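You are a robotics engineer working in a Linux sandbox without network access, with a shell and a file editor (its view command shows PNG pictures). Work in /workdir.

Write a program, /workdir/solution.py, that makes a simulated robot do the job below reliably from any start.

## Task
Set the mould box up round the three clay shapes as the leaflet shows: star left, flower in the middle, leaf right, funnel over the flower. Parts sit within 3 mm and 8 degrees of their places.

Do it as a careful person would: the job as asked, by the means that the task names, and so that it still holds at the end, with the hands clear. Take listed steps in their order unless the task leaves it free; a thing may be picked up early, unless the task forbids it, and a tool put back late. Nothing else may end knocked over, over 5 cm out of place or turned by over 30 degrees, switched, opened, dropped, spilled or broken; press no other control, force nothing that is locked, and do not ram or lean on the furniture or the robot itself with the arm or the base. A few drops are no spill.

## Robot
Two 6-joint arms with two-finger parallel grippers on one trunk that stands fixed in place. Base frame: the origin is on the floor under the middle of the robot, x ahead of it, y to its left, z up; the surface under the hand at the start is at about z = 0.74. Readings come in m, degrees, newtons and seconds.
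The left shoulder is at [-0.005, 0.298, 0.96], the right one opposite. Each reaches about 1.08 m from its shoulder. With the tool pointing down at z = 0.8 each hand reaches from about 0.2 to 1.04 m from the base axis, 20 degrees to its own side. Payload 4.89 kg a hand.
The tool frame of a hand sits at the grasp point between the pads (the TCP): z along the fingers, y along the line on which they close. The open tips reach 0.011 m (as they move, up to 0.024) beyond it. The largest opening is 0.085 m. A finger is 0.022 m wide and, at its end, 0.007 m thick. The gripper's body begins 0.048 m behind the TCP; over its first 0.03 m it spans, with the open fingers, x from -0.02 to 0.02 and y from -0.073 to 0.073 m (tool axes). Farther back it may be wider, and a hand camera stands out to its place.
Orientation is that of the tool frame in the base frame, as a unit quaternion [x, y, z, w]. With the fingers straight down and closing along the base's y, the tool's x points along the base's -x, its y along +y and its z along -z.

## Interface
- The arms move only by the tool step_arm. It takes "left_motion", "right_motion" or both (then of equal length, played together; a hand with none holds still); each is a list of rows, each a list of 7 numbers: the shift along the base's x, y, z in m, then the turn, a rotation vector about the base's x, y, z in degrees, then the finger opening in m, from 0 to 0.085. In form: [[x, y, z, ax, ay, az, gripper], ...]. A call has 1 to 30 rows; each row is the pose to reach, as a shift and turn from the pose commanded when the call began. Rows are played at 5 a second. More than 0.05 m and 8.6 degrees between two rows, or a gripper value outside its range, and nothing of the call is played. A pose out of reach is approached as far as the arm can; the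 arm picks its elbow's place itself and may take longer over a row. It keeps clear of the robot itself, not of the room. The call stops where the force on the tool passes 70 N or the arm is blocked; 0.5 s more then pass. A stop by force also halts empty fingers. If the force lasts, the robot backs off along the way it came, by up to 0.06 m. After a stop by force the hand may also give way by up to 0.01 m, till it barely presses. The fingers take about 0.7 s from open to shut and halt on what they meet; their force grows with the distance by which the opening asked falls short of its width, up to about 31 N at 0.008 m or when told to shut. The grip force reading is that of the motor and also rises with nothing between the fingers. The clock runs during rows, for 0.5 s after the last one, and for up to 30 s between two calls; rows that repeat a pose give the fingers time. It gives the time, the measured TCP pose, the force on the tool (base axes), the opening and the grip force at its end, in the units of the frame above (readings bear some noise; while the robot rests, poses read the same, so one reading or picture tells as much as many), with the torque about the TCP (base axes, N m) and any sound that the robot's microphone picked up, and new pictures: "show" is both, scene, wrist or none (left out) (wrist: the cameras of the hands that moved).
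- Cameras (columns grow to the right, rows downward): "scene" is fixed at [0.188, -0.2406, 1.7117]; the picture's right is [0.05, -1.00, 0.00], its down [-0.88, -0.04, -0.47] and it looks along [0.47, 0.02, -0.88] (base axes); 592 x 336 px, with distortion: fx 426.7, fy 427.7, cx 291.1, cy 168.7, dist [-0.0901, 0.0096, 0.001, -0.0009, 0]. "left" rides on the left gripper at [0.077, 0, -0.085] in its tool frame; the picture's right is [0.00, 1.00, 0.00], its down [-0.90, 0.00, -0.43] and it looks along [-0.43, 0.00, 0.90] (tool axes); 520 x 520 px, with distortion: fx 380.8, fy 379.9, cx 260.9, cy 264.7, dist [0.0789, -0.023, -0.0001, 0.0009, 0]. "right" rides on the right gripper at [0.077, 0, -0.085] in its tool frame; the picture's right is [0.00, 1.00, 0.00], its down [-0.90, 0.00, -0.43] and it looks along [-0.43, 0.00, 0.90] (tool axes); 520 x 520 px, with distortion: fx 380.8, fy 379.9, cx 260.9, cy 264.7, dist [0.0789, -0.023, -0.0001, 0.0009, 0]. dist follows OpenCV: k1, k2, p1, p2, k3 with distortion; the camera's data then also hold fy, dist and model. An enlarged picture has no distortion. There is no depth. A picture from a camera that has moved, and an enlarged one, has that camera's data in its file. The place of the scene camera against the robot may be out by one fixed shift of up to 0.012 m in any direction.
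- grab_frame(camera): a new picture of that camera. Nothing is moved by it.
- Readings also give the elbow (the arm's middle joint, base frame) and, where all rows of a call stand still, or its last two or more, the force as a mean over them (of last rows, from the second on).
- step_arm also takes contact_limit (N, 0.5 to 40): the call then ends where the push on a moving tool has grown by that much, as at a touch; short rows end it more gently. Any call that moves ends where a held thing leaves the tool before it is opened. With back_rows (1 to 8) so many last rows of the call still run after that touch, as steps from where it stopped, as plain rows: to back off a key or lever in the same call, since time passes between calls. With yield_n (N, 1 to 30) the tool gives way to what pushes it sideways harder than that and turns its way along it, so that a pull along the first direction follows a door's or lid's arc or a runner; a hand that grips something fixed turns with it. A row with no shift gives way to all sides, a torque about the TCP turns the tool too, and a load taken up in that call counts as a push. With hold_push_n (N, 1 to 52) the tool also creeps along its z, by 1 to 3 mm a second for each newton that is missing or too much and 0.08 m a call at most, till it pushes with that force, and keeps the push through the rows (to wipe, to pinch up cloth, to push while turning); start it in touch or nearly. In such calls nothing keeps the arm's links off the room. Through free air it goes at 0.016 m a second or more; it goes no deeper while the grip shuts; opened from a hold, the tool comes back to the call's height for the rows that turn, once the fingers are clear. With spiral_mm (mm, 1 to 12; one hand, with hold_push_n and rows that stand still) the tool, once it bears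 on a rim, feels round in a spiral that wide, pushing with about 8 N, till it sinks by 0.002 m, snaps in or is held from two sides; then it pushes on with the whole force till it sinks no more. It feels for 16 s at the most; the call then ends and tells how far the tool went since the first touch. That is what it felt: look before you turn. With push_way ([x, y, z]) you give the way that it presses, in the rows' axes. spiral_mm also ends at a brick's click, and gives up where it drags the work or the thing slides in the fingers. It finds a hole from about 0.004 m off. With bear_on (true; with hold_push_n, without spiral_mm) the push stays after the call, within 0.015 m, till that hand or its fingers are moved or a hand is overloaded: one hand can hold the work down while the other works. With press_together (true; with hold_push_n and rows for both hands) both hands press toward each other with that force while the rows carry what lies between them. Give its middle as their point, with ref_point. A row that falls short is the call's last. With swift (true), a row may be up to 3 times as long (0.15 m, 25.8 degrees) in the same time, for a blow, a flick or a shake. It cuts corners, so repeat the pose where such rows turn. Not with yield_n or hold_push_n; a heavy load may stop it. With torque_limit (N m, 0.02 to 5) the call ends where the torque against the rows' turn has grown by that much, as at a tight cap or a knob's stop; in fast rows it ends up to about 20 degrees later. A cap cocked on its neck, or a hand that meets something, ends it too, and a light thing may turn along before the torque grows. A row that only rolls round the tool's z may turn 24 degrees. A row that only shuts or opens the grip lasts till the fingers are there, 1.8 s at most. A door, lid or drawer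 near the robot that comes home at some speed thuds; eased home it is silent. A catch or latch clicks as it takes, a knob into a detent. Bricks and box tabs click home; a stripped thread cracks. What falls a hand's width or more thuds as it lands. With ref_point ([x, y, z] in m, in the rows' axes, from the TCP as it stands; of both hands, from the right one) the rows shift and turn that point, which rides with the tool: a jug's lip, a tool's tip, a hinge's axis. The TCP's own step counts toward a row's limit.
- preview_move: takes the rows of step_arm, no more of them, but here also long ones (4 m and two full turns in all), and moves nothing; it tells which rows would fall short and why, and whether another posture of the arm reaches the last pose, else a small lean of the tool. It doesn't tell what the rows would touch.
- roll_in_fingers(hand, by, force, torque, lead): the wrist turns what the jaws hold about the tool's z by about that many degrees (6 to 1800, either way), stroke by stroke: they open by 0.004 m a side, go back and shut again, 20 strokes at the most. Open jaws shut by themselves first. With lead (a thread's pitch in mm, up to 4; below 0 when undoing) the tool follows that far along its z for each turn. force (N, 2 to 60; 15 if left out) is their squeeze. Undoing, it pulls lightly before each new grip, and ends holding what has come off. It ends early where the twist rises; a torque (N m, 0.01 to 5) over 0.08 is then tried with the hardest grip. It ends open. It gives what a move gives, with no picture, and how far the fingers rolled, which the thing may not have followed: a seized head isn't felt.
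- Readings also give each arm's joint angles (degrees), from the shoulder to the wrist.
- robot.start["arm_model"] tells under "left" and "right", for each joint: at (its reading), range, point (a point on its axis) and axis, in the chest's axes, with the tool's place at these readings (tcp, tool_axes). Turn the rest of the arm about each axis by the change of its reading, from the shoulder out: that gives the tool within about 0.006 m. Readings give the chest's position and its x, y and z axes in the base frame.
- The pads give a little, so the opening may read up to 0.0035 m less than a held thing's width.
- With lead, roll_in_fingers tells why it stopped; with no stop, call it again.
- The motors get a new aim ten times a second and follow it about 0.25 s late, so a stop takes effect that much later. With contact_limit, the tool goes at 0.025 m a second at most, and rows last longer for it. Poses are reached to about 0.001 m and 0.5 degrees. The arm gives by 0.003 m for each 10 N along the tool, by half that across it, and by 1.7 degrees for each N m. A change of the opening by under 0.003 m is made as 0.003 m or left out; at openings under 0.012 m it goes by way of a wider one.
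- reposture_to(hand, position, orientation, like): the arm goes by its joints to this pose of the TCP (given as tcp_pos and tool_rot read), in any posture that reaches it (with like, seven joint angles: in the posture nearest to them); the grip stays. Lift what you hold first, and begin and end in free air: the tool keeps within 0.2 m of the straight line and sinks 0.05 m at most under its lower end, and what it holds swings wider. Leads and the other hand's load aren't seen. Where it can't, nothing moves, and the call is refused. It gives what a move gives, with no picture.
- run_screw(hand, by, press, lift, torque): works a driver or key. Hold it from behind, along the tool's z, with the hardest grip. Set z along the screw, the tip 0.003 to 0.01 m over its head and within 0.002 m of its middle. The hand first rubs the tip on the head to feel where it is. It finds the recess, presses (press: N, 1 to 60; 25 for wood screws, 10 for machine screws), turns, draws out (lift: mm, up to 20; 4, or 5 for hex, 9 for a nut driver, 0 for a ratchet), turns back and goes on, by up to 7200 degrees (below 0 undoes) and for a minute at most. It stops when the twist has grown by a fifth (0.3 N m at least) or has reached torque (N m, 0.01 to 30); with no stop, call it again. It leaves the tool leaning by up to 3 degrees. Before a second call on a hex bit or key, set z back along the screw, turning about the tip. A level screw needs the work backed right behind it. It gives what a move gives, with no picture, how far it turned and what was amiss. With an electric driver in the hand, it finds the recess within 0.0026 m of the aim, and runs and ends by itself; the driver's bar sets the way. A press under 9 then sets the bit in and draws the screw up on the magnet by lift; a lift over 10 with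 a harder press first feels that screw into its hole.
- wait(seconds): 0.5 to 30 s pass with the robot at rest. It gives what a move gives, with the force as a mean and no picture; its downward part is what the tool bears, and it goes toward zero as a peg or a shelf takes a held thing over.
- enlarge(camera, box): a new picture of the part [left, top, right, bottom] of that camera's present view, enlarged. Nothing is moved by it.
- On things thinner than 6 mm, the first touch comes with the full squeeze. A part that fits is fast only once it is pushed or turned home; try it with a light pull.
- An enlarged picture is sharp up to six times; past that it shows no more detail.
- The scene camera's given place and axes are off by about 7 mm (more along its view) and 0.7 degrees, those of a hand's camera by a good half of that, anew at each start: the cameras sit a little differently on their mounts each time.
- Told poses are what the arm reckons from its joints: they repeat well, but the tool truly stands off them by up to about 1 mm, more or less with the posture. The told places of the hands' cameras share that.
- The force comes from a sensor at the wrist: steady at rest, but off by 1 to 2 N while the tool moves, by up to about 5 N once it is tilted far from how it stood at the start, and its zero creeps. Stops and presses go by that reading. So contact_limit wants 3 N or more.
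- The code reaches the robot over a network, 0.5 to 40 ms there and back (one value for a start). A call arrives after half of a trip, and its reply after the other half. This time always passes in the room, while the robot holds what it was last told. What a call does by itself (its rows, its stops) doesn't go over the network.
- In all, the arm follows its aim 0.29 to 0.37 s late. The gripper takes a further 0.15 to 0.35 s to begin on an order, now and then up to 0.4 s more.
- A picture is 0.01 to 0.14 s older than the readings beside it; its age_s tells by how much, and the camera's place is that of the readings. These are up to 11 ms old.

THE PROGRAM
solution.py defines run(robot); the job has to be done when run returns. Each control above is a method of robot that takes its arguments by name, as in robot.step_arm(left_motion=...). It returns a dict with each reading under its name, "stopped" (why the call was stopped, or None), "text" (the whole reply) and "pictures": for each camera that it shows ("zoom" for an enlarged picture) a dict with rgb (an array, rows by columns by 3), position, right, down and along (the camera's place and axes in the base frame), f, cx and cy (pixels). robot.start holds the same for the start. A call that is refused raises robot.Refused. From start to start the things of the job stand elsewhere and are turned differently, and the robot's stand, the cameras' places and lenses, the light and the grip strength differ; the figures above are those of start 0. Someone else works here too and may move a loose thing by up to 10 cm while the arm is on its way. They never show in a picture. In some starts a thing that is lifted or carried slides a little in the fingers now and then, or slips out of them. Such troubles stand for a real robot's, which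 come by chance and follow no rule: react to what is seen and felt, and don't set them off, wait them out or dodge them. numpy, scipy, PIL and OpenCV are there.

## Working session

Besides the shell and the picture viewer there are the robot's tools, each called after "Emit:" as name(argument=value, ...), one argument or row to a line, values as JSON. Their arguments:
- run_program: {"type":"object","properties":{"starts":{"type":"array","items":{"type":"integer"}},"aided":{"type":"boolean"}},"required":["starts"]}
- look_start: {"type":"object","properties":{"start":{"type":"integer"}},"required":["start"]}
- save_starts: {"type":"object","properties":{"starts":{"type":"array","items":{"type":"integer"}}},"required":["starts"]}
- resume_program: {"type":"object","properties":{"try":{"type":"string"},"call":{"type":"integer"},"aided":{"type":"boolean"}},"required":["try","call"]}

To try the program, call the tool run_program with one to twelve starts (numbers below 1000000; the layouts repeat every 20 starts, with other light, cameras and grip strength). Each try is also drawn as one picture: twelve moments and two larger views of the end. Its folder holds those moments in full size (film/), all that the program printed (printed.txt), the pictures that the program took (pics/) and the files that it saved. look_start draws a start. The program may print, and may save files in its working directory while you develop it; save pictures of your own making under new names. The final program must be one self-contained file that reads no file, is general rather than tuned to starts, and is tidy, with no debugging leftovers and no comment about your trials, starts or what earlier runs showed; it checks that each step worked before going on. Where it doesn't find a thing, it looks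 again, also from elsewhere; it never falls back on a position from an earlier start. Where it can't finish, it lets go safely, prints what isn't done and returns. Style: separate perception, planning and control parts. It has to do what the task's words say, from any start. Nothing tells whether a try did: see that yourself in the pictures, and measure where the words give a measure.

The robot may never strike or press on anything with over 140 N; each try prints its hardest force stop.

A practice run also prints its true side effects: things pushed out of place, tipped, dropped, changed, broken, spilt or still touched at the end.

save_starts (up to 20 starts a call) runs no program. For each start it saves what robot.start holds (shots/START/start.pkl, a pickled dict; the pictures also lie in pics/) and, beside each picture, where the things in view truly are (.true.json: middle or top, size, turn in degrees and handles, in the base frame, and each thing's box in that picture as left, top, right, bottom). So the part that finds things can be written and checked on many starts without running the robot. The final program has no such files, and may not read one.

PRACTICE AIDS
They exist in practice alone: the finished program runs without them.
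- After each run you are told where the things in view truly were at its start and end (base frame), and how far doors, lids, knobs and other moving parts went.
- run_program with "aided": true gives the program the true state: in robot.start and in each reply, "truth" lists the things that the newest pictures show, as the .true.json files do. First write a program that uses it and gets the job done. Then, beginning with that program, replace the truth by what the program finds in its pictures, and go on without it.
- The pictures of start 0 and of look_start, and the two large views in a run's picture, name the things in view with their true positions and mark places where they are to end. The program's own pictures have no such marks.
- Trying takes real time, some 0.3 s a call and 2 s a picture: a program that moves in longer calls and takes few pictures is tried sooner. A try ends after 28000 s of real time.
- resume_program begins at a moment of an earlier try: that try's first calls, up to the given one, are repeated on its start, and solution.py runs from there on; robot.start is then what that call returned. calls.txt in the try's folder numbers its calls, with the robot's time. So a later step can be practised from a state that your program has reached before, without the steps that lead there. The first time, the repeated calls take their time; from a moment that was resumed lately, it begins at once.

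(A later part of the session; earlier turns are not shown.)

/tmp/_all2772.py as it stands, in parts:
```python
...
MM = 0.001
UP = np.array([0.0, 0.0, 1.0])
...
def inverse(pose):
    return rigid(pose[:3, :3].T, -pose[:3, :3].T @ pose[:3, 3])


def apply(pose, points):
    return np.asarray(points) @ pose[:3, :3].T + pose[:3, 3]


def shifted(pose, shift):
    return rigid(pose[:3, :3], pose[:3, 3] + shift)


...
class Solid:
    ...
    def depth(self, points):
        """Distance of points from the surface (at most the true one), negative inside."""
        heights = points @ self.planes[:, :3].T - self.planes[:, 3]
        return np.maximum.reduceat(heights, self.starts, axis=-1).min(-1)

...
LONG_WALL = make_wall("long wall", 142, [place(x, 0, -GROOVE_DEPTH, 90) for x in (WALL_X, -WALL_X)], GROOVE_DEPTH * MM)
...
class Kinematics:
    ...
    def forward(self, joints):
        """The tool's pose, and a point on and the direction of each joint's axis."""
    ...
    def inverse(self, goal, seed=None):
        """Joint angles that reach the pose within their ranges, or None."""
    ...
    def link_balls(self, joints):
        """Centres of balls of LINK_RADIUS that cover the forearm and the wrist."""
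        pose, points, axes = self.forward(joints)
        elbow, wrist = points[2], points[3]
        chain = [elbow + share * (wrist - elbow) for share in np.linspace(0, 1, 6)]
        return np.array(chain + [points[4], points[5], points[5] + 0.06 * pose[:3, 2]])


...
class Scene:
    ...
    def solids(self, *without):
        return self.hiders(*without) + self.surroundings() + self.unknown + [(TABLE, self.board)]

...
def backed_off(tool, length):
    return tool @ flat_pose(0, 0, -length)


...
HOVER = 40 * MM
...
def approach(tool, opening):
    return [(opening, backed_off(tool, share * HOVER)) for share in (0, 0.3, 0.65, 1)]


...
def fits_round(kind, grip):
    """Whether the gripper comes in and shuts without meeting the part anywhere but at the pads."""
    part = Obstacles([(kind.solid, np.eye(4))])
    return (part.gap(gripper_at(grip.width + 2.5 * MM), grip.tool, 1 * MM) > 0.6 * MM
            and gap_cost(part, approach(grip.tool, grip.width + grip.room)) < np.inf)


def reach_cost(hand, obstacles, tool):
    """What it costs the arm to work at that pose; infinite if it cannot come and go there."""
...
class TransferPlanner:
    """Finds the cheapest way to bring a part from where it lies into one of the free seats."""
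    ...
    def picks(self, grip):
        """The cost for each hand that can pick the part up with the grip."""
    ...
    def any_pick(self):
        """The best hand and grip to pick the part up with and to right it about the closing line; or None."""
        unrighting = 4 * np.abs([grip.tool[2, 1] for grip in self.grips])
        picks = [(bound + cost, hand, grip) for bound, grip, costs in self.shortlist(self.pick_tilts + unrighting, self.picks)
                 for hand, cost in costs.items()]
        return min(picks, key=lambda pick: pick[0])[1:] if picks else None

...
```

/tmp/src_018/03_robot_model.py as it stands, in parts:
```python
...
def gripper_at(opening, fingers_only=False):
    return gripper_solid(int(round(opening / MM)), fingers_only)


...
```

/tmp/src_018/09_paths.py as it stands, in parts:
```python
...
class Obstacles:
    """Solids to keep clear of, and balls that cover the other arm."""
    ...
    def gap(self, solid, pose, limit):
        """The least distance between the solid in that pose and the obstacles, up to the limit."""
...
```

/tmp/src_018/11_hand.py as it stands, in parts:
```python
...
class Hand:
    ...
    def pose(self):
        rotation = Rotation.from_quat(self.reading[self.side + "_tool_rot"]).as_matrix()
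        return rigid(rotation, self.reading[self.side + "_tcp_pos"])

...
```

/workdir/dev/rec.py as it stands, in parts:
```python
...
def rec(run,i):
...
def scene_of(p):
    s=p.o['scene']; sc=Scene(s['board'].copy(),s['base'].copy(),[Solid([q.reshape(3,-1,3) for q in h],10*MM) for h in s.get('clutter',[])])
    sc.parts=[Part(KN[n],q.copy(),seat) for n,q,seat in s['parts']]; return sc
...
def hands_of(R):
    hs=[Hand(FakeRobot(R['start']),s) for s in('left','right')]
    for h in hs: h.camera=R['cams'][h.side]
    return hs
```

View /tmp/a.png

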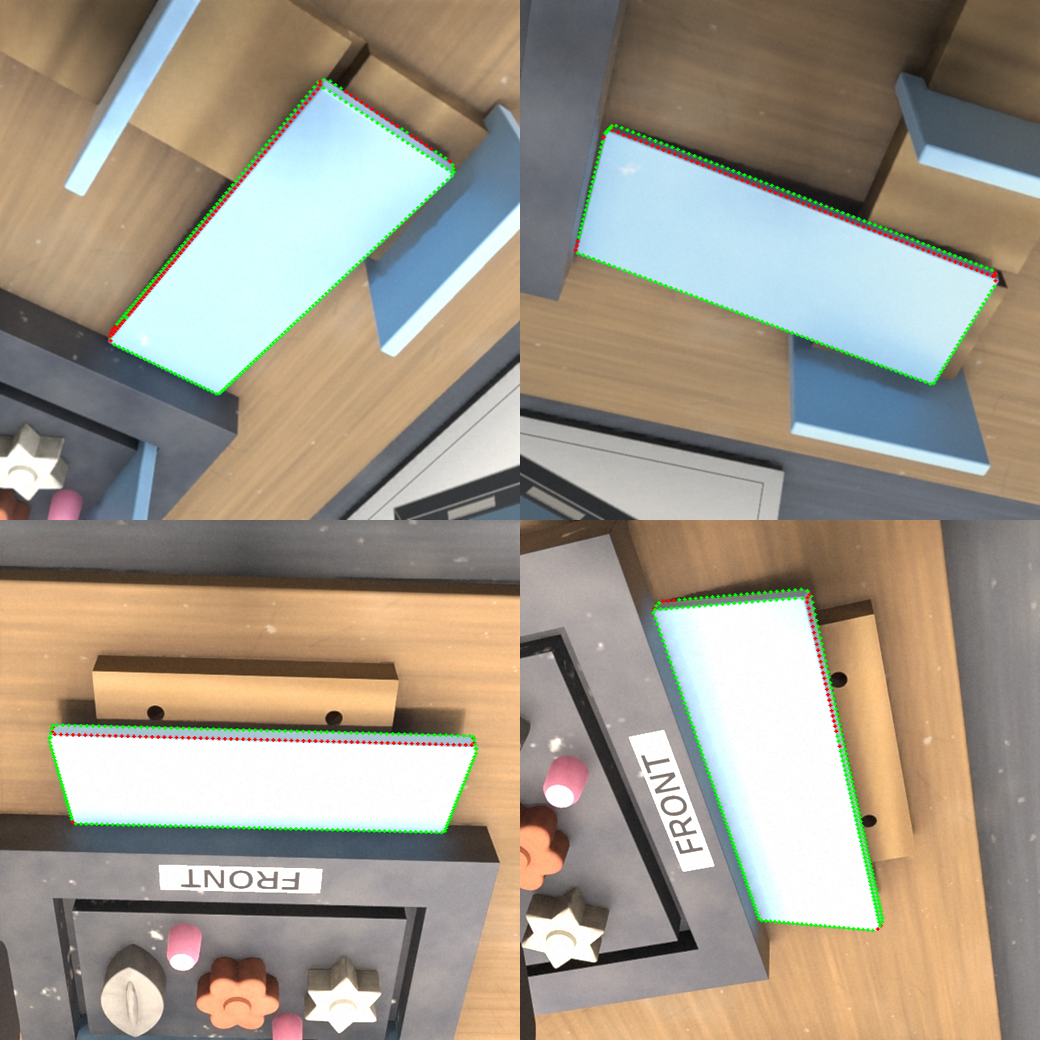

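```bash
cd /workdir/dev; export PYTHONPATH=.:$PYTHONPATH; cat ../src/09_paths.py ../src/11_hand.py ../src/03_robot_model.py; cat > /tmp/c4.py <<'E'
from rec import *
R=rec('018',49); P=R['P']; hs=hands_of(R)
p=[p for p in P if p.o.get('where')=='advance/measure'][-3]
sc=scene_of(p); w=[q for q in sc.parts if q.kind is LONG_WALL and q.seat is None][0]
print(w.pose.round(3),sc.board.round(3),sc.base.round(3),len(sc.clutter))
T=TransferPlanner(sc,w,hs)
print('finite',np.isfinite(T.pick_tilts).sum())
for k,g in enumerate(T.grips):
    tool=w.pose@g.tool
    if g.width>.04 and -tool[2,2]>.98 and abs(g.tool[0,3])>0 and k%9==0:
        gaps=[(round(Obstacles([s]).gap(gripper_at(g.width+9*MM),tool,.004)*1e3,1)) for s in sc.solids(w)]
        print(k,round(g.cost,2),(g.tool[:3,3]*1e3).round(1),T.pick_tilts[k].round(2),[(i,x) for i,x in enumerate(gaps) if x<3.9])
E
timeout 300 python3 /tmp/c4.py | head -60
```

```text
# =============================================================================================
# Planning: clearance, paths and viewpoints
# =============================================================================================

TRAVEL_GAP = 14 * MM


class Trouble(Exception):
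    """A step did not work; the message tells what was seen or felt."""


class Obstacles:
    """Solids to keep clear of, and balls that cover the other arm."""

    def __init__(self, solids, balls=()):
        self.balls, self.items = np.reshape(balls, (-1, 3)), []
        for solid, pose in solids:
            corners = apply(pose, solid.corners)
            self.items.append((solid, inverse(pose), apply(pose, solid.points), corners.min(0), corners.max(0)))

    def gap(self, solid, pose, limit):
        """The least distance between the solid in that pose and the obstacles, up to the limit."""
        def within(points, low, high):
            return points[np.all((points > low - limit) & (points < high + limit), axis=1)]

        points, back, gap = apply(pose, solid.points), inverse(pose), limit
        low, high = points.min(0), points.max(0)
        for other, other_back, other_points, other_low, other_high in self.items:
            if np.all(other_low < high + limit) and np.all(other_high > low - limit):
                for body, to_body, near in ((other, other_back, within(points, other_low, other_high)),
                                            (solid, back, within(other_points, low, high))):
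                    gap = min(gap, body.depth(apply(to_body, near)).min()) if len(near) else gap
        if len(self.balls):
            gap = min(gap, solid.depth(apply(back, self.balls)).min() - LINK_RADIUS)
        return gap

    def point_gaps(self, points, limit):
        """The distance of each point from the solids, up to the limit."""
        gaps = np.full(points.shape[:-1], limit)
        for solid, back, _, low, high in self.items:
            near = np.all((points > low - limit) & (points < high + limit), axis=-1)
            if near.any():
                gaps[near] = np.minimum(gaps[near], solid.depth(apply(back, points[near])))
        return gaps

    def arm_is_clear(self, kinematics, joints):
        balls = kinematics.link_balls(joints)
        apart = np.linalg.norm(balls[:, None] - self.balls, axis=2).min(initial=np.inf) > 2 * LINK_RADIUS
        return apart and all(solid.depth(apply(back, balls)).min() > LINK_RADIUS for solid, back, *_ in self.items)

    def joints_for(self, kinematics, pose, seed=None):
        """Joint angles that reach the pose with the arm clear, or None."""
        joints = kinematics.inverse(pose, seed)
        return joints if joints is not None and self.arm_is_clear(kinematics, joints) else None


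def backed_off(tool, length):
    return tool @ flat_pose(0, 0, -length)


def plan_travel(hand, goal, obstacles):
    """Waypoints that rise as far as is needed, cross over, and come down to the goal."""
    kinematics, start = hand.kinematics, hand.aim
    bodies = [(gripper_at(hand.opening), np.eye(4))] + ([(hand.load.kind.solid, hand.held)] if hand.load else [])

    def crossing(ends, first, last, straight):
        count = int(np.ceil(max(distance(*ends) / 0.025, np.abs(last - first).max() / 8, 1)))
        path, joints = [], first
        for share in np.linspace(0, 1, count + 1):
            blend = first + share * (last - first)
            pose = kinematics.forward(blend)[0]
            if straight:
                pose = rigid(pose[:3, :3], between(*ends, share)[:3, 3])
            before, joints = joints, obstacles.joints_for(kinematics, pose, blend)
            if joints is None or np.abs(joints - before)[:5].max() > 20:
                return None
            if any(obstacles.gap(solid, pose @ offset, TRAVEL_GAP) < TRAVEL_GAP for solid, offset in bodies):
                return None
            path.append(pose)
        return path[1:-1]

    for straight in (True, False):
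        for level in min(start[2, 3], goal[2, 3]) + np.arange(0, 0.4, 0.015):
            ends = [shifted(pose, UP * max(0, level - pose[2, 3])) for pose in (start, goal)]
            first, last = kinematics.inverse(ends[0], hand.joints), kinematics.inverse(ends[1])
            if first is not None and last is not None:
                path = crossing(ends, first, last, straight)
                if path is not None:
                    rises, sinks = (distance(end, pose) > 1 * MM for end, pose in zip(ends, (start, goal)))
                    return [ends[0]] * 2 * rises + path + [ends[1]] * 2 * sinks + [goal]
    raise Trouble(f"no clear path for the {hand.side} hand to {goal[:3, 3].round(3)}")


def view_direction(heading, slant):
    return spin("z", heading) @ spin("y", -slant) @ -UP


def view_pose(camera, point, span, heading, slant):
    """The tool pose that looks at the point from span away, slant degrees off the vertical."""
    along = camera.mount[:3, 2]
    rotation = spin("z", heading) @ spin("y", np.degrees(np.arctan2(-along[0], along[2])) - slant) @ TOOL_DOWN
    return rigid(rotation, point - rotation @ (span * along + camera.mount[:3, 3]))


def plan_view(hand, obstacles, point, span, heading, slants, targets=(), hiders=(), earlier=()):
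    """The pose nearest to the wished heading and first slant from which the hand sees most of the
    target points, and from another side than the earlier pictures; None if there is none."""
    options = []
    for turn, (rank, slant) in itertools.product(range(-180, 180, 20), enumerate(slants)):
        direction = view_direction(heading + turn, slant)
        alike = max([direction @ unit(point - picture.pose[:3, 3]) for picture in earlier] + [0.78])
        covered = hidden(np.reshape(targets, (-1, 3)), point - span * direction, hiders)
        cost = abs(turn) / 120 + 0.3 * rank + 12 * (alike - 0.78) + 8 * covered.sum() / max(len(covered), 1)
        options += [(cost + extra, span * factor, heading + turn, slant) for factor, extra in ((1, 0), (1.25, 0.7))]
    for _, *view in sorted(options):
        pose = view_pose(hand.camera, point, *view)
        if obstacles.gap(gripper_at(hand.opening), pose, TRAVEL_GAP) >= TRAVEL_GAP:
            if obstacles.joints_for(hand.kinematics, pose) is not None:
                return pose
    return None
# =============================================================================================
# Control: one arm with its gripper and camera
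# =============================================================================================

TOUCH = 4.5     # N


class Hand:
    def __init__(self, robot, side):
        self.robot, self.side = robot, side
        self.kinematics = Kinematics(robot.start, side)
        self.camera = Camera(robot.start, side)
        self.reading = robot.start
        self.aim, self.opening = self.pose, min(WIDEST, self.width)
        self.load = self.held = None        # the part in the fingers, and its pose in the tool frame
        self.rest = rigid(TOOL_DOWN, (0.42, 0.55 if side == "left" else -0.55, 1.07))

    @property
    def pose(self):
        rotation = Rotation.from_quat(self.reading[self.side + "_tool_rot"]).as_matrix()
        return rigid(rotation, self.reading[self.side + "_tcp_pos"])

    @property
    def joints(self):
        return np.array(self.reading[self.side + "_joint angles"], float)[self.kinematics.used]

    @property
    def width(self):
        return float(self.reading[self.side + "_width"])

    def has_lost_load(self):
        return self.load is not None and self.width < self.opening - 3.5 * MM

    def heading_to(self, point):
        """The direction (degrees) in which the arm points when it reaches for the point."""
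        x, y, _ = point - self.kinematics.points[0]
        return float(np.degrees(np.arctan2(y, x)))

    def play(self, poses, **options):
        """Plays poses as rows; returns why the robot stopped early, or None."""
        poses = list(poses)
        while poses:
            count = 1
            while count < min(30, len(poses)) and angle_between(self.aim, poses[count]) < 160:
                count += 1
            order = 0.0 if self.load else self.opening
            rows = [np.r_[pose[:3, 3] - self.aim[:3, 3], turn_between(self.aim, pose), order].tolist()
                    for pose in poses[:count]]
            self.reading = self.robot.step_arm(**{self.side + "_motion": rows}, **options)
            self.aim, poses = poses[count - 1], poses[count:]
            if self.reading["stopped"]:
                self.aim = self.pose
                return self.reading["stopped"]
        return None

    def rows_through(self, goals, stride):
        poses, last = [], self.aim
        for goal in goals:
            count = int(np.ceil(max(distance(last, goal) / stride, angle_between(last, goal) / 8.2, 1e-6)))
            poses += [between(last, goal, (k + 1) / count) for k in range(count)]
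            last = goal
        return poses

    def move(self, *goals, stride=0.03):
        """Goes along straight lines through the goals in free air, easing into the last one."""
        poses = [self.aim] + self.rows_through(goals, stride)
        stopped = self.play(poses[1:-1] + [between(*poses[-2:], 0.8), poses[-1], poses[-1]])
        if self.has_lost_load():
            raise Trouble(f"the {self.load.kind.name} has left the {self.side} hand")
        if stopped:
            raise Trouble(f"the {self.side} hand was stopped: {stopped}")
        shortfall = distance(self.pose, self.aim) + 2 * MM * angle_between(self.pose, self.aim)
        if shortfall > 5 * MM:
            self.aim = self.pose
        if shortfall > 20 * MM:
            raise Trouble(f"the {self.side} hand fell short of its goal")

    def creep(self, goal, stride=2.5 * MM, limit=TOUCH):
        """Goes slowly from where the tool reads to the goal; returns whether it touched on the way."""
        self.aim = self.pose
        stopped = self.play(self.rows_through([goal], stride) + [goal], contact_limit=limit)
        if self.has_lost_load():
            raise Trouble(f"the {self.load.kind.name} has left the {self.side} hand")
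        return bool(stopped)

    def open(self, opening):
        """Lets go of what is held and sets the fingers to that opening."""
        if self.load or abs(opening - self.width) > 2 * MM:
            self.load, self.held, self.opening = None, None, float(min(opening, WIDEST))
            self.play([self.aim] * 4)

    def shut_on(self, part, grip):
        """Takes hold of the part; its width between the fingers tells whether that worked."""
        self.load, self.held = part, inverse(grip.tool)
        self.play([self.aim] * 5)
        self.opening = self.width
        if abs(self.width - grip.width) > 3 * MM:
            message = f"the fingers shut to {self.width / MM:.1f} mm on a {part.kind.name} of {grip.width / MM:.1f} mm"
            self.open(max(self.width, grip.width) + PICK_ROOM)
            raise Trouble(message)

    def look(self, point=None, half_width=None):
        """The whole view, or an enlargement that shows half_width round the point."""
        camera = self.camera
        if point is None:
            data = self.robot.grab_frame(camera=self.side)["pictures"][self.side]
        else:
            local = apply(inverse(self.pose @ camera.mount), point)
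            local[2] = max(local[2], 0.03)
            half = np.clip(camera.f * half_width / local[2], camera.size.min() / 12, camera.size.min() / 2 - 6)
            middle = np.clip(local[:2] / local[2] * camera.f + camera.centre, half, camera.size - half)
            box = [int(value) for value in np.r_[middle - half, middle + half]]
            data = self.robot.enlarge(camera=self.side, box=box)["pictures"]["zoom"]
        return Picture(data, camera, self.pose[:3, 3], self.width)
# =============================================================================================
# Models of the robot: gripper shape and arm kinematics
# =============================================================================================

WIDEST = 0.085
PAD_HALF_WIDTH = 11 * MM
PAD_LENGTH = 37.5 * MM
TOOL_DOWN = np.diag([-1.0, 1.0, -1.0])


def tip_reach(opening):
    """How far the fingertips reach beyond the TCP; the linkage swings them out as they close."""
    return np.sqrt(0.0575 ** 2 - (opening / 2 - 0.0057) ** 2) - 0.033


def pad_pieces(opening_mm, thickness):
    """The two pads, whose tips have rounded corners."""
    half, tip = opening_mm / 2, tip_reach(opening_mm * MM) / MM
    outline = [(11, tip - 37.5)] + [(6 + 5 * np.cos(a), tip - 5 + 5 * np.sin(a)) for a in np.radians([0, 30, 60, 90])]
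    return [loft(*[(rectangle(-x, x, *sorted((side * half, side * (half + thickness)))), z) for x, z in outline])
            for side in (1, -1)]


@functools.lru_cache(maxsize=None)
def gripper_solid(opening_mm, fingers_only=False):
    """The gripper with its camera, in the tool frame; all but the fingers a little oversize."""
    half, tip = opening_mm / 2, tip_reach(opening_mm * MM) / MM
    pieces = pad_pieces(opening_mm, 7)
    for side in (1, -1):
        def finger(x, y0, y1, z0, z1):
            return block(-x, x, *sorted((side * y0, side * y1)), z0, z1)
        pieces += [finger(7.5, half + 6.5, half + 13.5, tip - 40, tip - 5.5),
                   finger(14, half + 1, half + 32, tip - 56, tip - 36),
                   finger(19.5, 8, max(half + 33, 62), -95, tip - 50)]
    if not fingers_only:
        pieces += [block(-22, 22, -40, 40, -100, -47), turned((46, -165), (46, -86), corners=12),
                   block(40, 107, -21, 21, -126, -78), block(-62, -30, -21, 21, -122, -70)]
    return Solid(pieces, spacing=3 * MM)


def gripper_at(opening, fingers_only=False):
    return gripper_solid(int(round(opening / MM)), fingers_only)


OPEN_PADS = Solid(pad_pieces(85.2, 6.6), spacing=1 * MM)
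TRUNK = Solid([turned((200, 600), (200, 1050), corners=12)], spacing=100 * MM)     # with room to spare


class Kinematics:
    """Forward and inverse kinematics of one arm, kept to the posture that it starts in."""

    def __init__(self, start, side):
        model = start["arm_model"][side]
        self.used = [i for i, axis in enumerate(model["axis"]) if any(axis)]
        chest = rigid(np.array(start["chest axes"], float).T, start["chest position"])
        self.rest = np.array(model["at"], float)[self.used]
        self.points = apply(chest, np.array(model["point"], float)[self.used])
        self.axes = unit(np.array(model["axis"], float)[self.used] @ chest[:3, :3].T)
        self.tool = chest @ rigid(Rotation.from_matrix(np.array(model["tool_axes"]).T).as_matrix(), model["tcp"])
        self.low, self.high = (np.array(model["range"], float)[self.used] + [4, -4]).T
        self.low[2] = max(self.low[2], 12)                                 # elbow not stretched
        self.low[4], self.high[4] = 18, min(self.high[4], 162)             # wrist not singular

    def forward(self, joints):
        """The tool's pose, and a point on and the direction of each joint's axis."""
        motion, points, axes = np.eye(4), [], []
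        for point, axis, angle in zip(self.points, self.axes, joints - self.rest):
            points.append(apply(motion, point))
            axes.append(motion[:3, :3] @ axis)
            rotation = spin(axis, angle)
            motion = motion @ rigid(rotation, point - rotation @ point)
        return motion @ self.tool, np.array(points), np.array(axes)

    def inverse(self, goal, seed=None):
        """Joint angles that reach the pose within their ranges, or None."""
        joints = np.array(self.rest if seed is None else seed, float)
        for _ in range(40):
            pose, points, axes = self.forward(joints)
            error = np.r_[goal[:3, 3] - pose[:3, 3], 0.3 * cv2.Rodrigues(goal[:3, :3] @ pose[:3, :3].T)[0].ravel()]
            if np.linalg.norm(error) < 0.2 * MM and angle_between(pose, goal) < 1:
                joints[5] = (joints[5] + 180) % 360 - 180
                return joints if np.all((joints >= self.low) & (joints <= self.high)) else None
            jacobian = np.c_[np.cross(axes, pose[:3, 3] - points), 0.3 * axes].T
            step = np.degrees(np.linalg.solve(jacobian.T @ jacobian + 1e-5 * np.eye(6), jacobian.T @ error))
            joints += step * min(1.0, 25 / (np.abs(step[:5]).max() + 1e-9))
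            joints[:5] = np.clip(joints[:5], self.low[:5] - 3, self.high[:5] + 3)
        return None

    def link_balls(self, joints):
        """Centres of balls of LINK_RADIUS that cover the forearm and the wrist."""
        pose, points, axes = self.forward(joints)
        elbow, wrist = points[2], points[3]
        chain = [elbow + share * (wrist - elbow) for share in np.linspace(0, 1, 6)]
        return np.array(chain + [points[4], points[5], points[5] + 0.06 * pose[:3, 2]])


LINK_RADIUS = 0.07
[[ 0.026 -0.001  1.     0.735]
 [ 0.988 -0.15  -0.025  0.138]
 [ 0.15   0.989 -0.003  0.765]
 [ 0.     0.     0.     1.   ]] [[ 1.    -0.001  0.     0.717]
 [ 0.001  1.     0.    -0.03 ]
 [-0.    -0.     1.     0.752]
 [ 0.     0.     0.     1.   ]] [[ 1.     0.001  0.     0.728]
 [-0.001  1.     0.    -0.03 ]
 [ 0.     0.     1.     0.774]
 [ 0.     0.     0.     1.   ]] 2
finite 218
1386 0.19 [ 4.1 15.3 26. ] 0.15 [(4, np.float64(-2.7))]
1395 0.5 [ 1.2 16.  26. ] 0.15 [(4, np.float64(0.3))]
1404 0.51 [ 6.  10.6 26. ] inf [(4, np.float64(-5.7))]
1413 0.04 [ 0.  15.8 26. ] 0.22 []
1422 0.66 [-3.  13.8 26. ] 0.22 []
1431 0.66 [ 3.  13.8 26. ] 0.22 [(4, np.float64(2.0))]
1845 1.7 [-21.4  13.3  26. ] 0.15 [(0, np.float64(3.7))]
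1854 2.18 [-24.8  12.2  26. ] 0.15 [(0, np.float64(2.0))]
1863 3.34 [-25.   20.3  26. ] 0.22 []
1872 1.71 [-25.   11.8  26. ] 0.22 [(0, np.float64(1.5))]
1881 2.33 [-28.   11.8  26. ] inf [(0, np.float64(1.0))]
2304 2.55 [26.6 17.5 26. ] inf [(0, np.float64(1.0)), (4, np.float64(-4.0))]
2313 2.9 [32.  14.5 26. ] inf [(0, np.float64(-1.2)), (4, np.float64(-5.9))]
2322 1.85 [25.  17.3 26. ] inf [(0, np.float64(1.0)), (4, np.float64(-4.0))]
2331 3.01 [22.  17.3 26. ] inf [(0, np.float64(1.0)), (4, np.float64(-4.0))]
2340 2.51 [28.  15.8 26. ] inf [(0, np.float64(-0.4)), (4, np.float64(-5.5))]
2754 3.93 [-51.9  15.3  26. ] inf [(0, np.float64(1.0))]
2763 4.23 [-54.8  16.   26. ] 0.15 [(0, np.float64(1.3)), (1, np.float64(2.2))]
2772 4.24 [-50.   10.6  26. ] inf [(0, np.float64(-3.3))]
2781 3.77 [-56.   15.8  26. ] inf [(0, np.float64(0.8)), (1, np.float64(1.9))]
2790 4.39 [-59.   13.8  26. ] inf [(0, np.float64(-1.7)), (1, np.float64(-0.9))]
2799 4.39 [-53.   13.8  26. ] inf [(0, np.float64(-0.8))]
3213 3.77 [59.6 13.3 26. ] inf [(0, np.float64(1.8)), (4, np.float64(-3.1))]
3222 4.24 [56.2 12.2 26. ] inf [(0, np.float64(0.2)), (4, np.float64(-4.7))]
3231 5.4 [56.  20.3 26. ] inf [(4, np.float64(-3.1))]
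3240 3.78 [56.  11.8 26. ] inf [(0, np.float64(-0.3)), (4, np.float64(-5.3))]
3249 4.4 [53.  11.8 26. ] inf [(0, np.float64(-0.8)), (4, np.float64(-5.8))]
```

```bash
cd /workdir/dev; export PYTHONPATH=.:$PYTHONPATH; cat > /tmp/c4.py <<'E'
from rec import *
R=rec('018',49); P=R['P']; hs=hands_of(R)
p=[p for p in P if p.o.get('where')=='advance/measure'][-3]
sc=scene_of(p); w=[q for q in sc.parts if q.kind is LONG_WALL and q.seat is None][0]
print([(q.kind.name,(q.middle*1e3).round()) for q in sc.parts])
T=TransferPlanner(sc,w,hs)
ok=[k for k in np.flatnonzero(np.isfinite(T.pick_tilts)) if T.picks(T.grips[k])]
print(len(ok))
for k in (1413,1422,1863):
    g=T.grips[k]; tool=w.pose@g.tool
    print(k,fits_round(LONG_WALL,g),[round(T.round_pick.gap(gripper_at(o),t,.004)*1e3,1) for o,t in approach(tool,g.width+g.room)],[reach_cost(h,T.round_pick,tool) for h in hs])
    print([[ (i,round(Obstacles([s]).gap(gripper_at(o),t,.004)*1e3,1)) for i,s in enumerate(sc.solids(w)) if Obstacles([s]).gap(gripper_at(o),t,.004)<.0039] for o,t in approach(tool,g.width+g.room)+[(g.width,tool)]])
print(T.any_pick())
E
timeout 300 python3 /tmp/c4.py | head -60; grep -n "short wall" ../runs/018_start49/log.txt | cut -c1-400 | tail -3
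```

```text
[('long wall', array([769., -30., 788.])), ('short wall', array([688., 190., 780.])), ('short wall', array([798., 189., 780.])), ('stud', array([754.,  -9., 776.])), ('stud', array([702., -51., 776.])), ('clip', array([ 702., -172.,  760.])), ('clip', array([ 812., -164.,  760.])), ('clip', array([ 685., -242.,  760.])), ('clip', array([ 845., -252.,  759.])), ('flower', array([728., -30., 777.])), ('leaf', array([728., -72., 776.])), ('bridge', array([ 750., -361.,  772.])), ('star', array([728.,  12., 777.])), ('long wall', array([761., 137., 765.]))]
0
1413 True [4.0, 4.0, 4.0, 4.0] [inf, inf]
[[], [], [], [], []]
1422 True [4.0, 4.0, 4.0, 4.0] [inf, inf]
[[], [], [], [], []]
1863 True [4.0, 4.0, 4.0, 4.0] [inf, inf]
[[], [], [], [], []]
None
1114:[2030s cpu217]    fit 924 short wall pics [338, 336, 337] sup 0.21/1.00 n388 d [-0.2 -0.6  2.4] [1.7 0.9 0.8]
1116:[2030s cpu217]    fit 926 short wall pics [338, 336, 337] sup 0.15/1.00 n384 d [0.  0.1 2.6] [ 1.3 -0.8  1.4]
1117:[2030s cpu217] survey [('long wall', 0, 768, -30, 788, 0), ('short wall', None, 688, 190, 780, 0), ('short wall', None, 798, 189, 780, 0), ('stud', 1, 754, -9, 776, 0), ('stud', 0, 702, -51, 776, 0), ('clip', None, 702, -172, 760, 0), ('clip', None, 812, -164, 760, 1), ('clip', None, 685, -242, 760, 1), ('clip', None, 845, -252, 759, 1), ('flower', 0, 728, -30, 777, 0), ('leaf', 0, 728, -72, 
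```

```bash
cd /workdir/dev; export PYTHONPATH=.:$PYTHONPATH; cat >> /tmp/c4.py <<'E'
g=T.grips[1413]; tool=w.pose@g.tool
print(tool.round(3))
for h in hs:
    j=h.kinematics.inverse(tool); print(h.side,j)
    if j is not None:
        b=h.kinematics.link_balls(j); print([(i,round(s.depth(apply(inverse(p),b)).min(),3)) for i,(s,p) in enumerate(sc.solids(w)) if s.depth(apply(inverse(p),b)).min()<.1])
        print([h.kinematics.inverse(pose, j) for pose in (backed_off(tool, HOVER), shifted(tool, 0.09 * UP))])
    print(h.kinematics.low,h.kinematics.high,h.kinematics.rest)
E
timeout 300 python3 /tmp/c4.py | tail -14; grep -E "PLAN|ANYPICK" ../runs/018_start49/log.txt | head -8
```

```text
[[], [], [], [], []]
None
[[-0.026 -1.     0.001  0.761]
 [-0.988  0.025  0.15   0.135]
 [-0.15   0.003 -0.989  0.78 ]
 [ 0.     0.     0.     1.   ]]
left [ 14.652  50.242  71.887 120.005  98.381 103.321]
[(0, np.float64(0.096)), (1, np.float64(0.088)), (2, np.float64(0.081)), (3, np.float64(0.069)), (4, np.float64(0.056)), (14, np.float64(0.076))]
[array([ 15.091,  47.727,  70.083, 115.622,  98.364, 103.764]), array([ 14.652,  44.299,  68.335, 110.511,  98.381, 103.321])]
[-166.  -91.   12.  -62.   18. -171.] [166. 108. 160. 269. 162. 171.] [ 15.04  15.58  89.03 104.64  89.96  15.09]
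right [ 27.675  65.956  41.988 112.048  82.384 -60.556]
[(0, np.float64(0.096)), (1, np.float64(0.088)), (2, np.float64(0.081)), (3, np.float64(0.07)), (4, np.float64(0.056)), (14, np.float64(0.076))]
[array([ 27.321,  62.994,  41.932, 108.982,  82.359, -60.912]), array([ 27.675,  61.529,  37.312, 102.945,  82.384, -60.556])]
[-166.  -91.   12.  -62.   18. -171.] [166. 108. 160. 269. 162. 171.] [ -9.98   8.77  91.28 100.08  90.1  -10.01]
[137s cpu40] PLAN stud cost 1.1 right->right w 13/13 gripcost 0.8 tilt 1/0 seat 1 tcp [ 0.   0.  27.5]
[186s cpu45] PLAN stud cost 2.5 right->right w 13/13 gripcost 1.0 tilt 15/15 seat 0 tcp [-2.5  1.5 27.5]
[278s cpu51] PLAN leaf cost 1.9 right->right w 25/25 gripcost 0.7 tilt 16/15 seat 0 tcp [ 0.5 -0.  27.9]
[310s cpu53] PLAN star cost 1.4 left->left w 30/30 gripcost 1.1 tilt 0/0 seat 0 tcp [ 0.  -0.  26.7]
[353s cpu54] PLAN flower cost 0.8 right->right w 30/30 gripcost 0.5 tilt 0/0 seat 0 tcp [ 0.   0.  26.7]
[411s cpu56] PLAN long wall cost 0.2 right->right w 6/6 gripcost 0.1 tilt 1/0 seat 0 tcp [-0.   0.  59.4]
[467s cpu57] PLAN long wall cost 0.4 left->left w 6/6 gripcost 0.1 tilt 1/0 seat 1 tcp [-0.   0.  59.4]
[558s cpu64] PLAN long wall None
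```

```bash
cd /workdir/dev; export PYTHONPATH=.:$PYTHONPATH; cat > /tmp/c5.py <<'E'
from rec import *
R=rec('018',49); hs=hands_of(R); h=hs[0]
k=h.kinematics; pose,pts,ax=k.forward(k.rest)
print((apply(inverse(pose),k.link_balls(k.rest))*1e3).round())
print((apply(inverse(pose),pts)*1e3).round()); print((ax@pose[:3,:3]).round(2))
E
timeout 300 python3 /tmp/c5.py; ls ../runs/018_start53/film; ls; grep -h "PLAN" ../runs/01[4-6]_start*/log.txt | grep -oE "tilt [0-9]+/[0-9]+" | tr '/' ' ' | awk '{a[int($2/10)]++; b[int($3/10)]++} END{for(i=0;i<7;i++) print i*10,a[i],b[i]}'; grep -h "PLAN" ../runs/01[4-6]_start*/log.txt | grep -E "left->right|right->left" | awk '{print $4}' | sort | uniq -c; ls -d ../runs/01[4-6]_start* | wc -l
```

```text
[[ 430.  247. -341.]
 [ 356.  228. -321.]
 [ 283.  208. -302.]
 [ 210.  188. -282.]
 [ 137.  168. -262.]
 [  64.  149. -242.]
 [  97.   26. -242.]
 [  -0.   -0. -142.]
 [  -0.   -0.  -82.]]
[[ 538.  284.   68.]
 [ 574.  151.   68.]
 [ 430.  247. -341.]
 [  64.  149. -242.]
 [  97.   26. -242.]
 [  -0.   -0. -142.]]
[[ 0.    0.    1.  ]
 [-0.26  0.97 -0.  ]
 [-0.26  0.97 -0.  ]
 [ 0.26 -0.97  0.  ]
 [-0.97 -0.26 -0.  ]
 [-0.    0.   -1.  ]]
00_0s.png
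01_66s.png
02_118s.png
03_247s.png
04_398s.png
05_620s.png
06_871s.png
07_1199s.png
08_1480s.png
09_1822s.png
10_2133s.png
11_2500s.png
a.png
b.png
b1.py
b2.py
b3.py
b4.py
b5.py
brief.py
build.sh
c1.py
c2.py
c3.py
c4.py
c5.py
d0.py
d1.py
d2.py
d3.py
debug.py
dim_bridge.pkl
dim_clip.pkl
dim_flower.pkl
dim_leaf.pkl
dim_star.pkl
dim_stud.pkl
drops.py
e1.py
e2.py
e3.py
e4.py
ed.py
env.py
f1.py
flower.png
g1.py
g2.py
h1.py
k1.py
k2.py
k3.py
leaf.png
lib0.py
m1.py
m2.py
m3.py
m4.py
m_left.png
m_right.png
m_scene0.png
m_scene1.png
meas.py
mont.py
mountL.npy
mountR.npy
mounts.pkl
o1.txt
o2.txt
p1.py
p2.py
p3.py
parts.pkl
poses.pkl
q1.py
q2.py
q3.py
q4.py
r1.py
rec.py
s1.py
s2.py
s3.py
s4.py
shapes2.pkl
sheet.py
shots
star.png
surveyonly.py
t1.py
t2.py
tab.py
tab2.py
tab3.py
v1.py
v2.py
v3.py
w1.py
w2.py
w3.py
w4.py
w5.py
w6.py
0 342 349
10 27 32
20 5 
30 11 7
40 3 
50  
60  
      2 clip
      7 flower
     15 leaf
      1 short
      1 star
     18 stud
26
```

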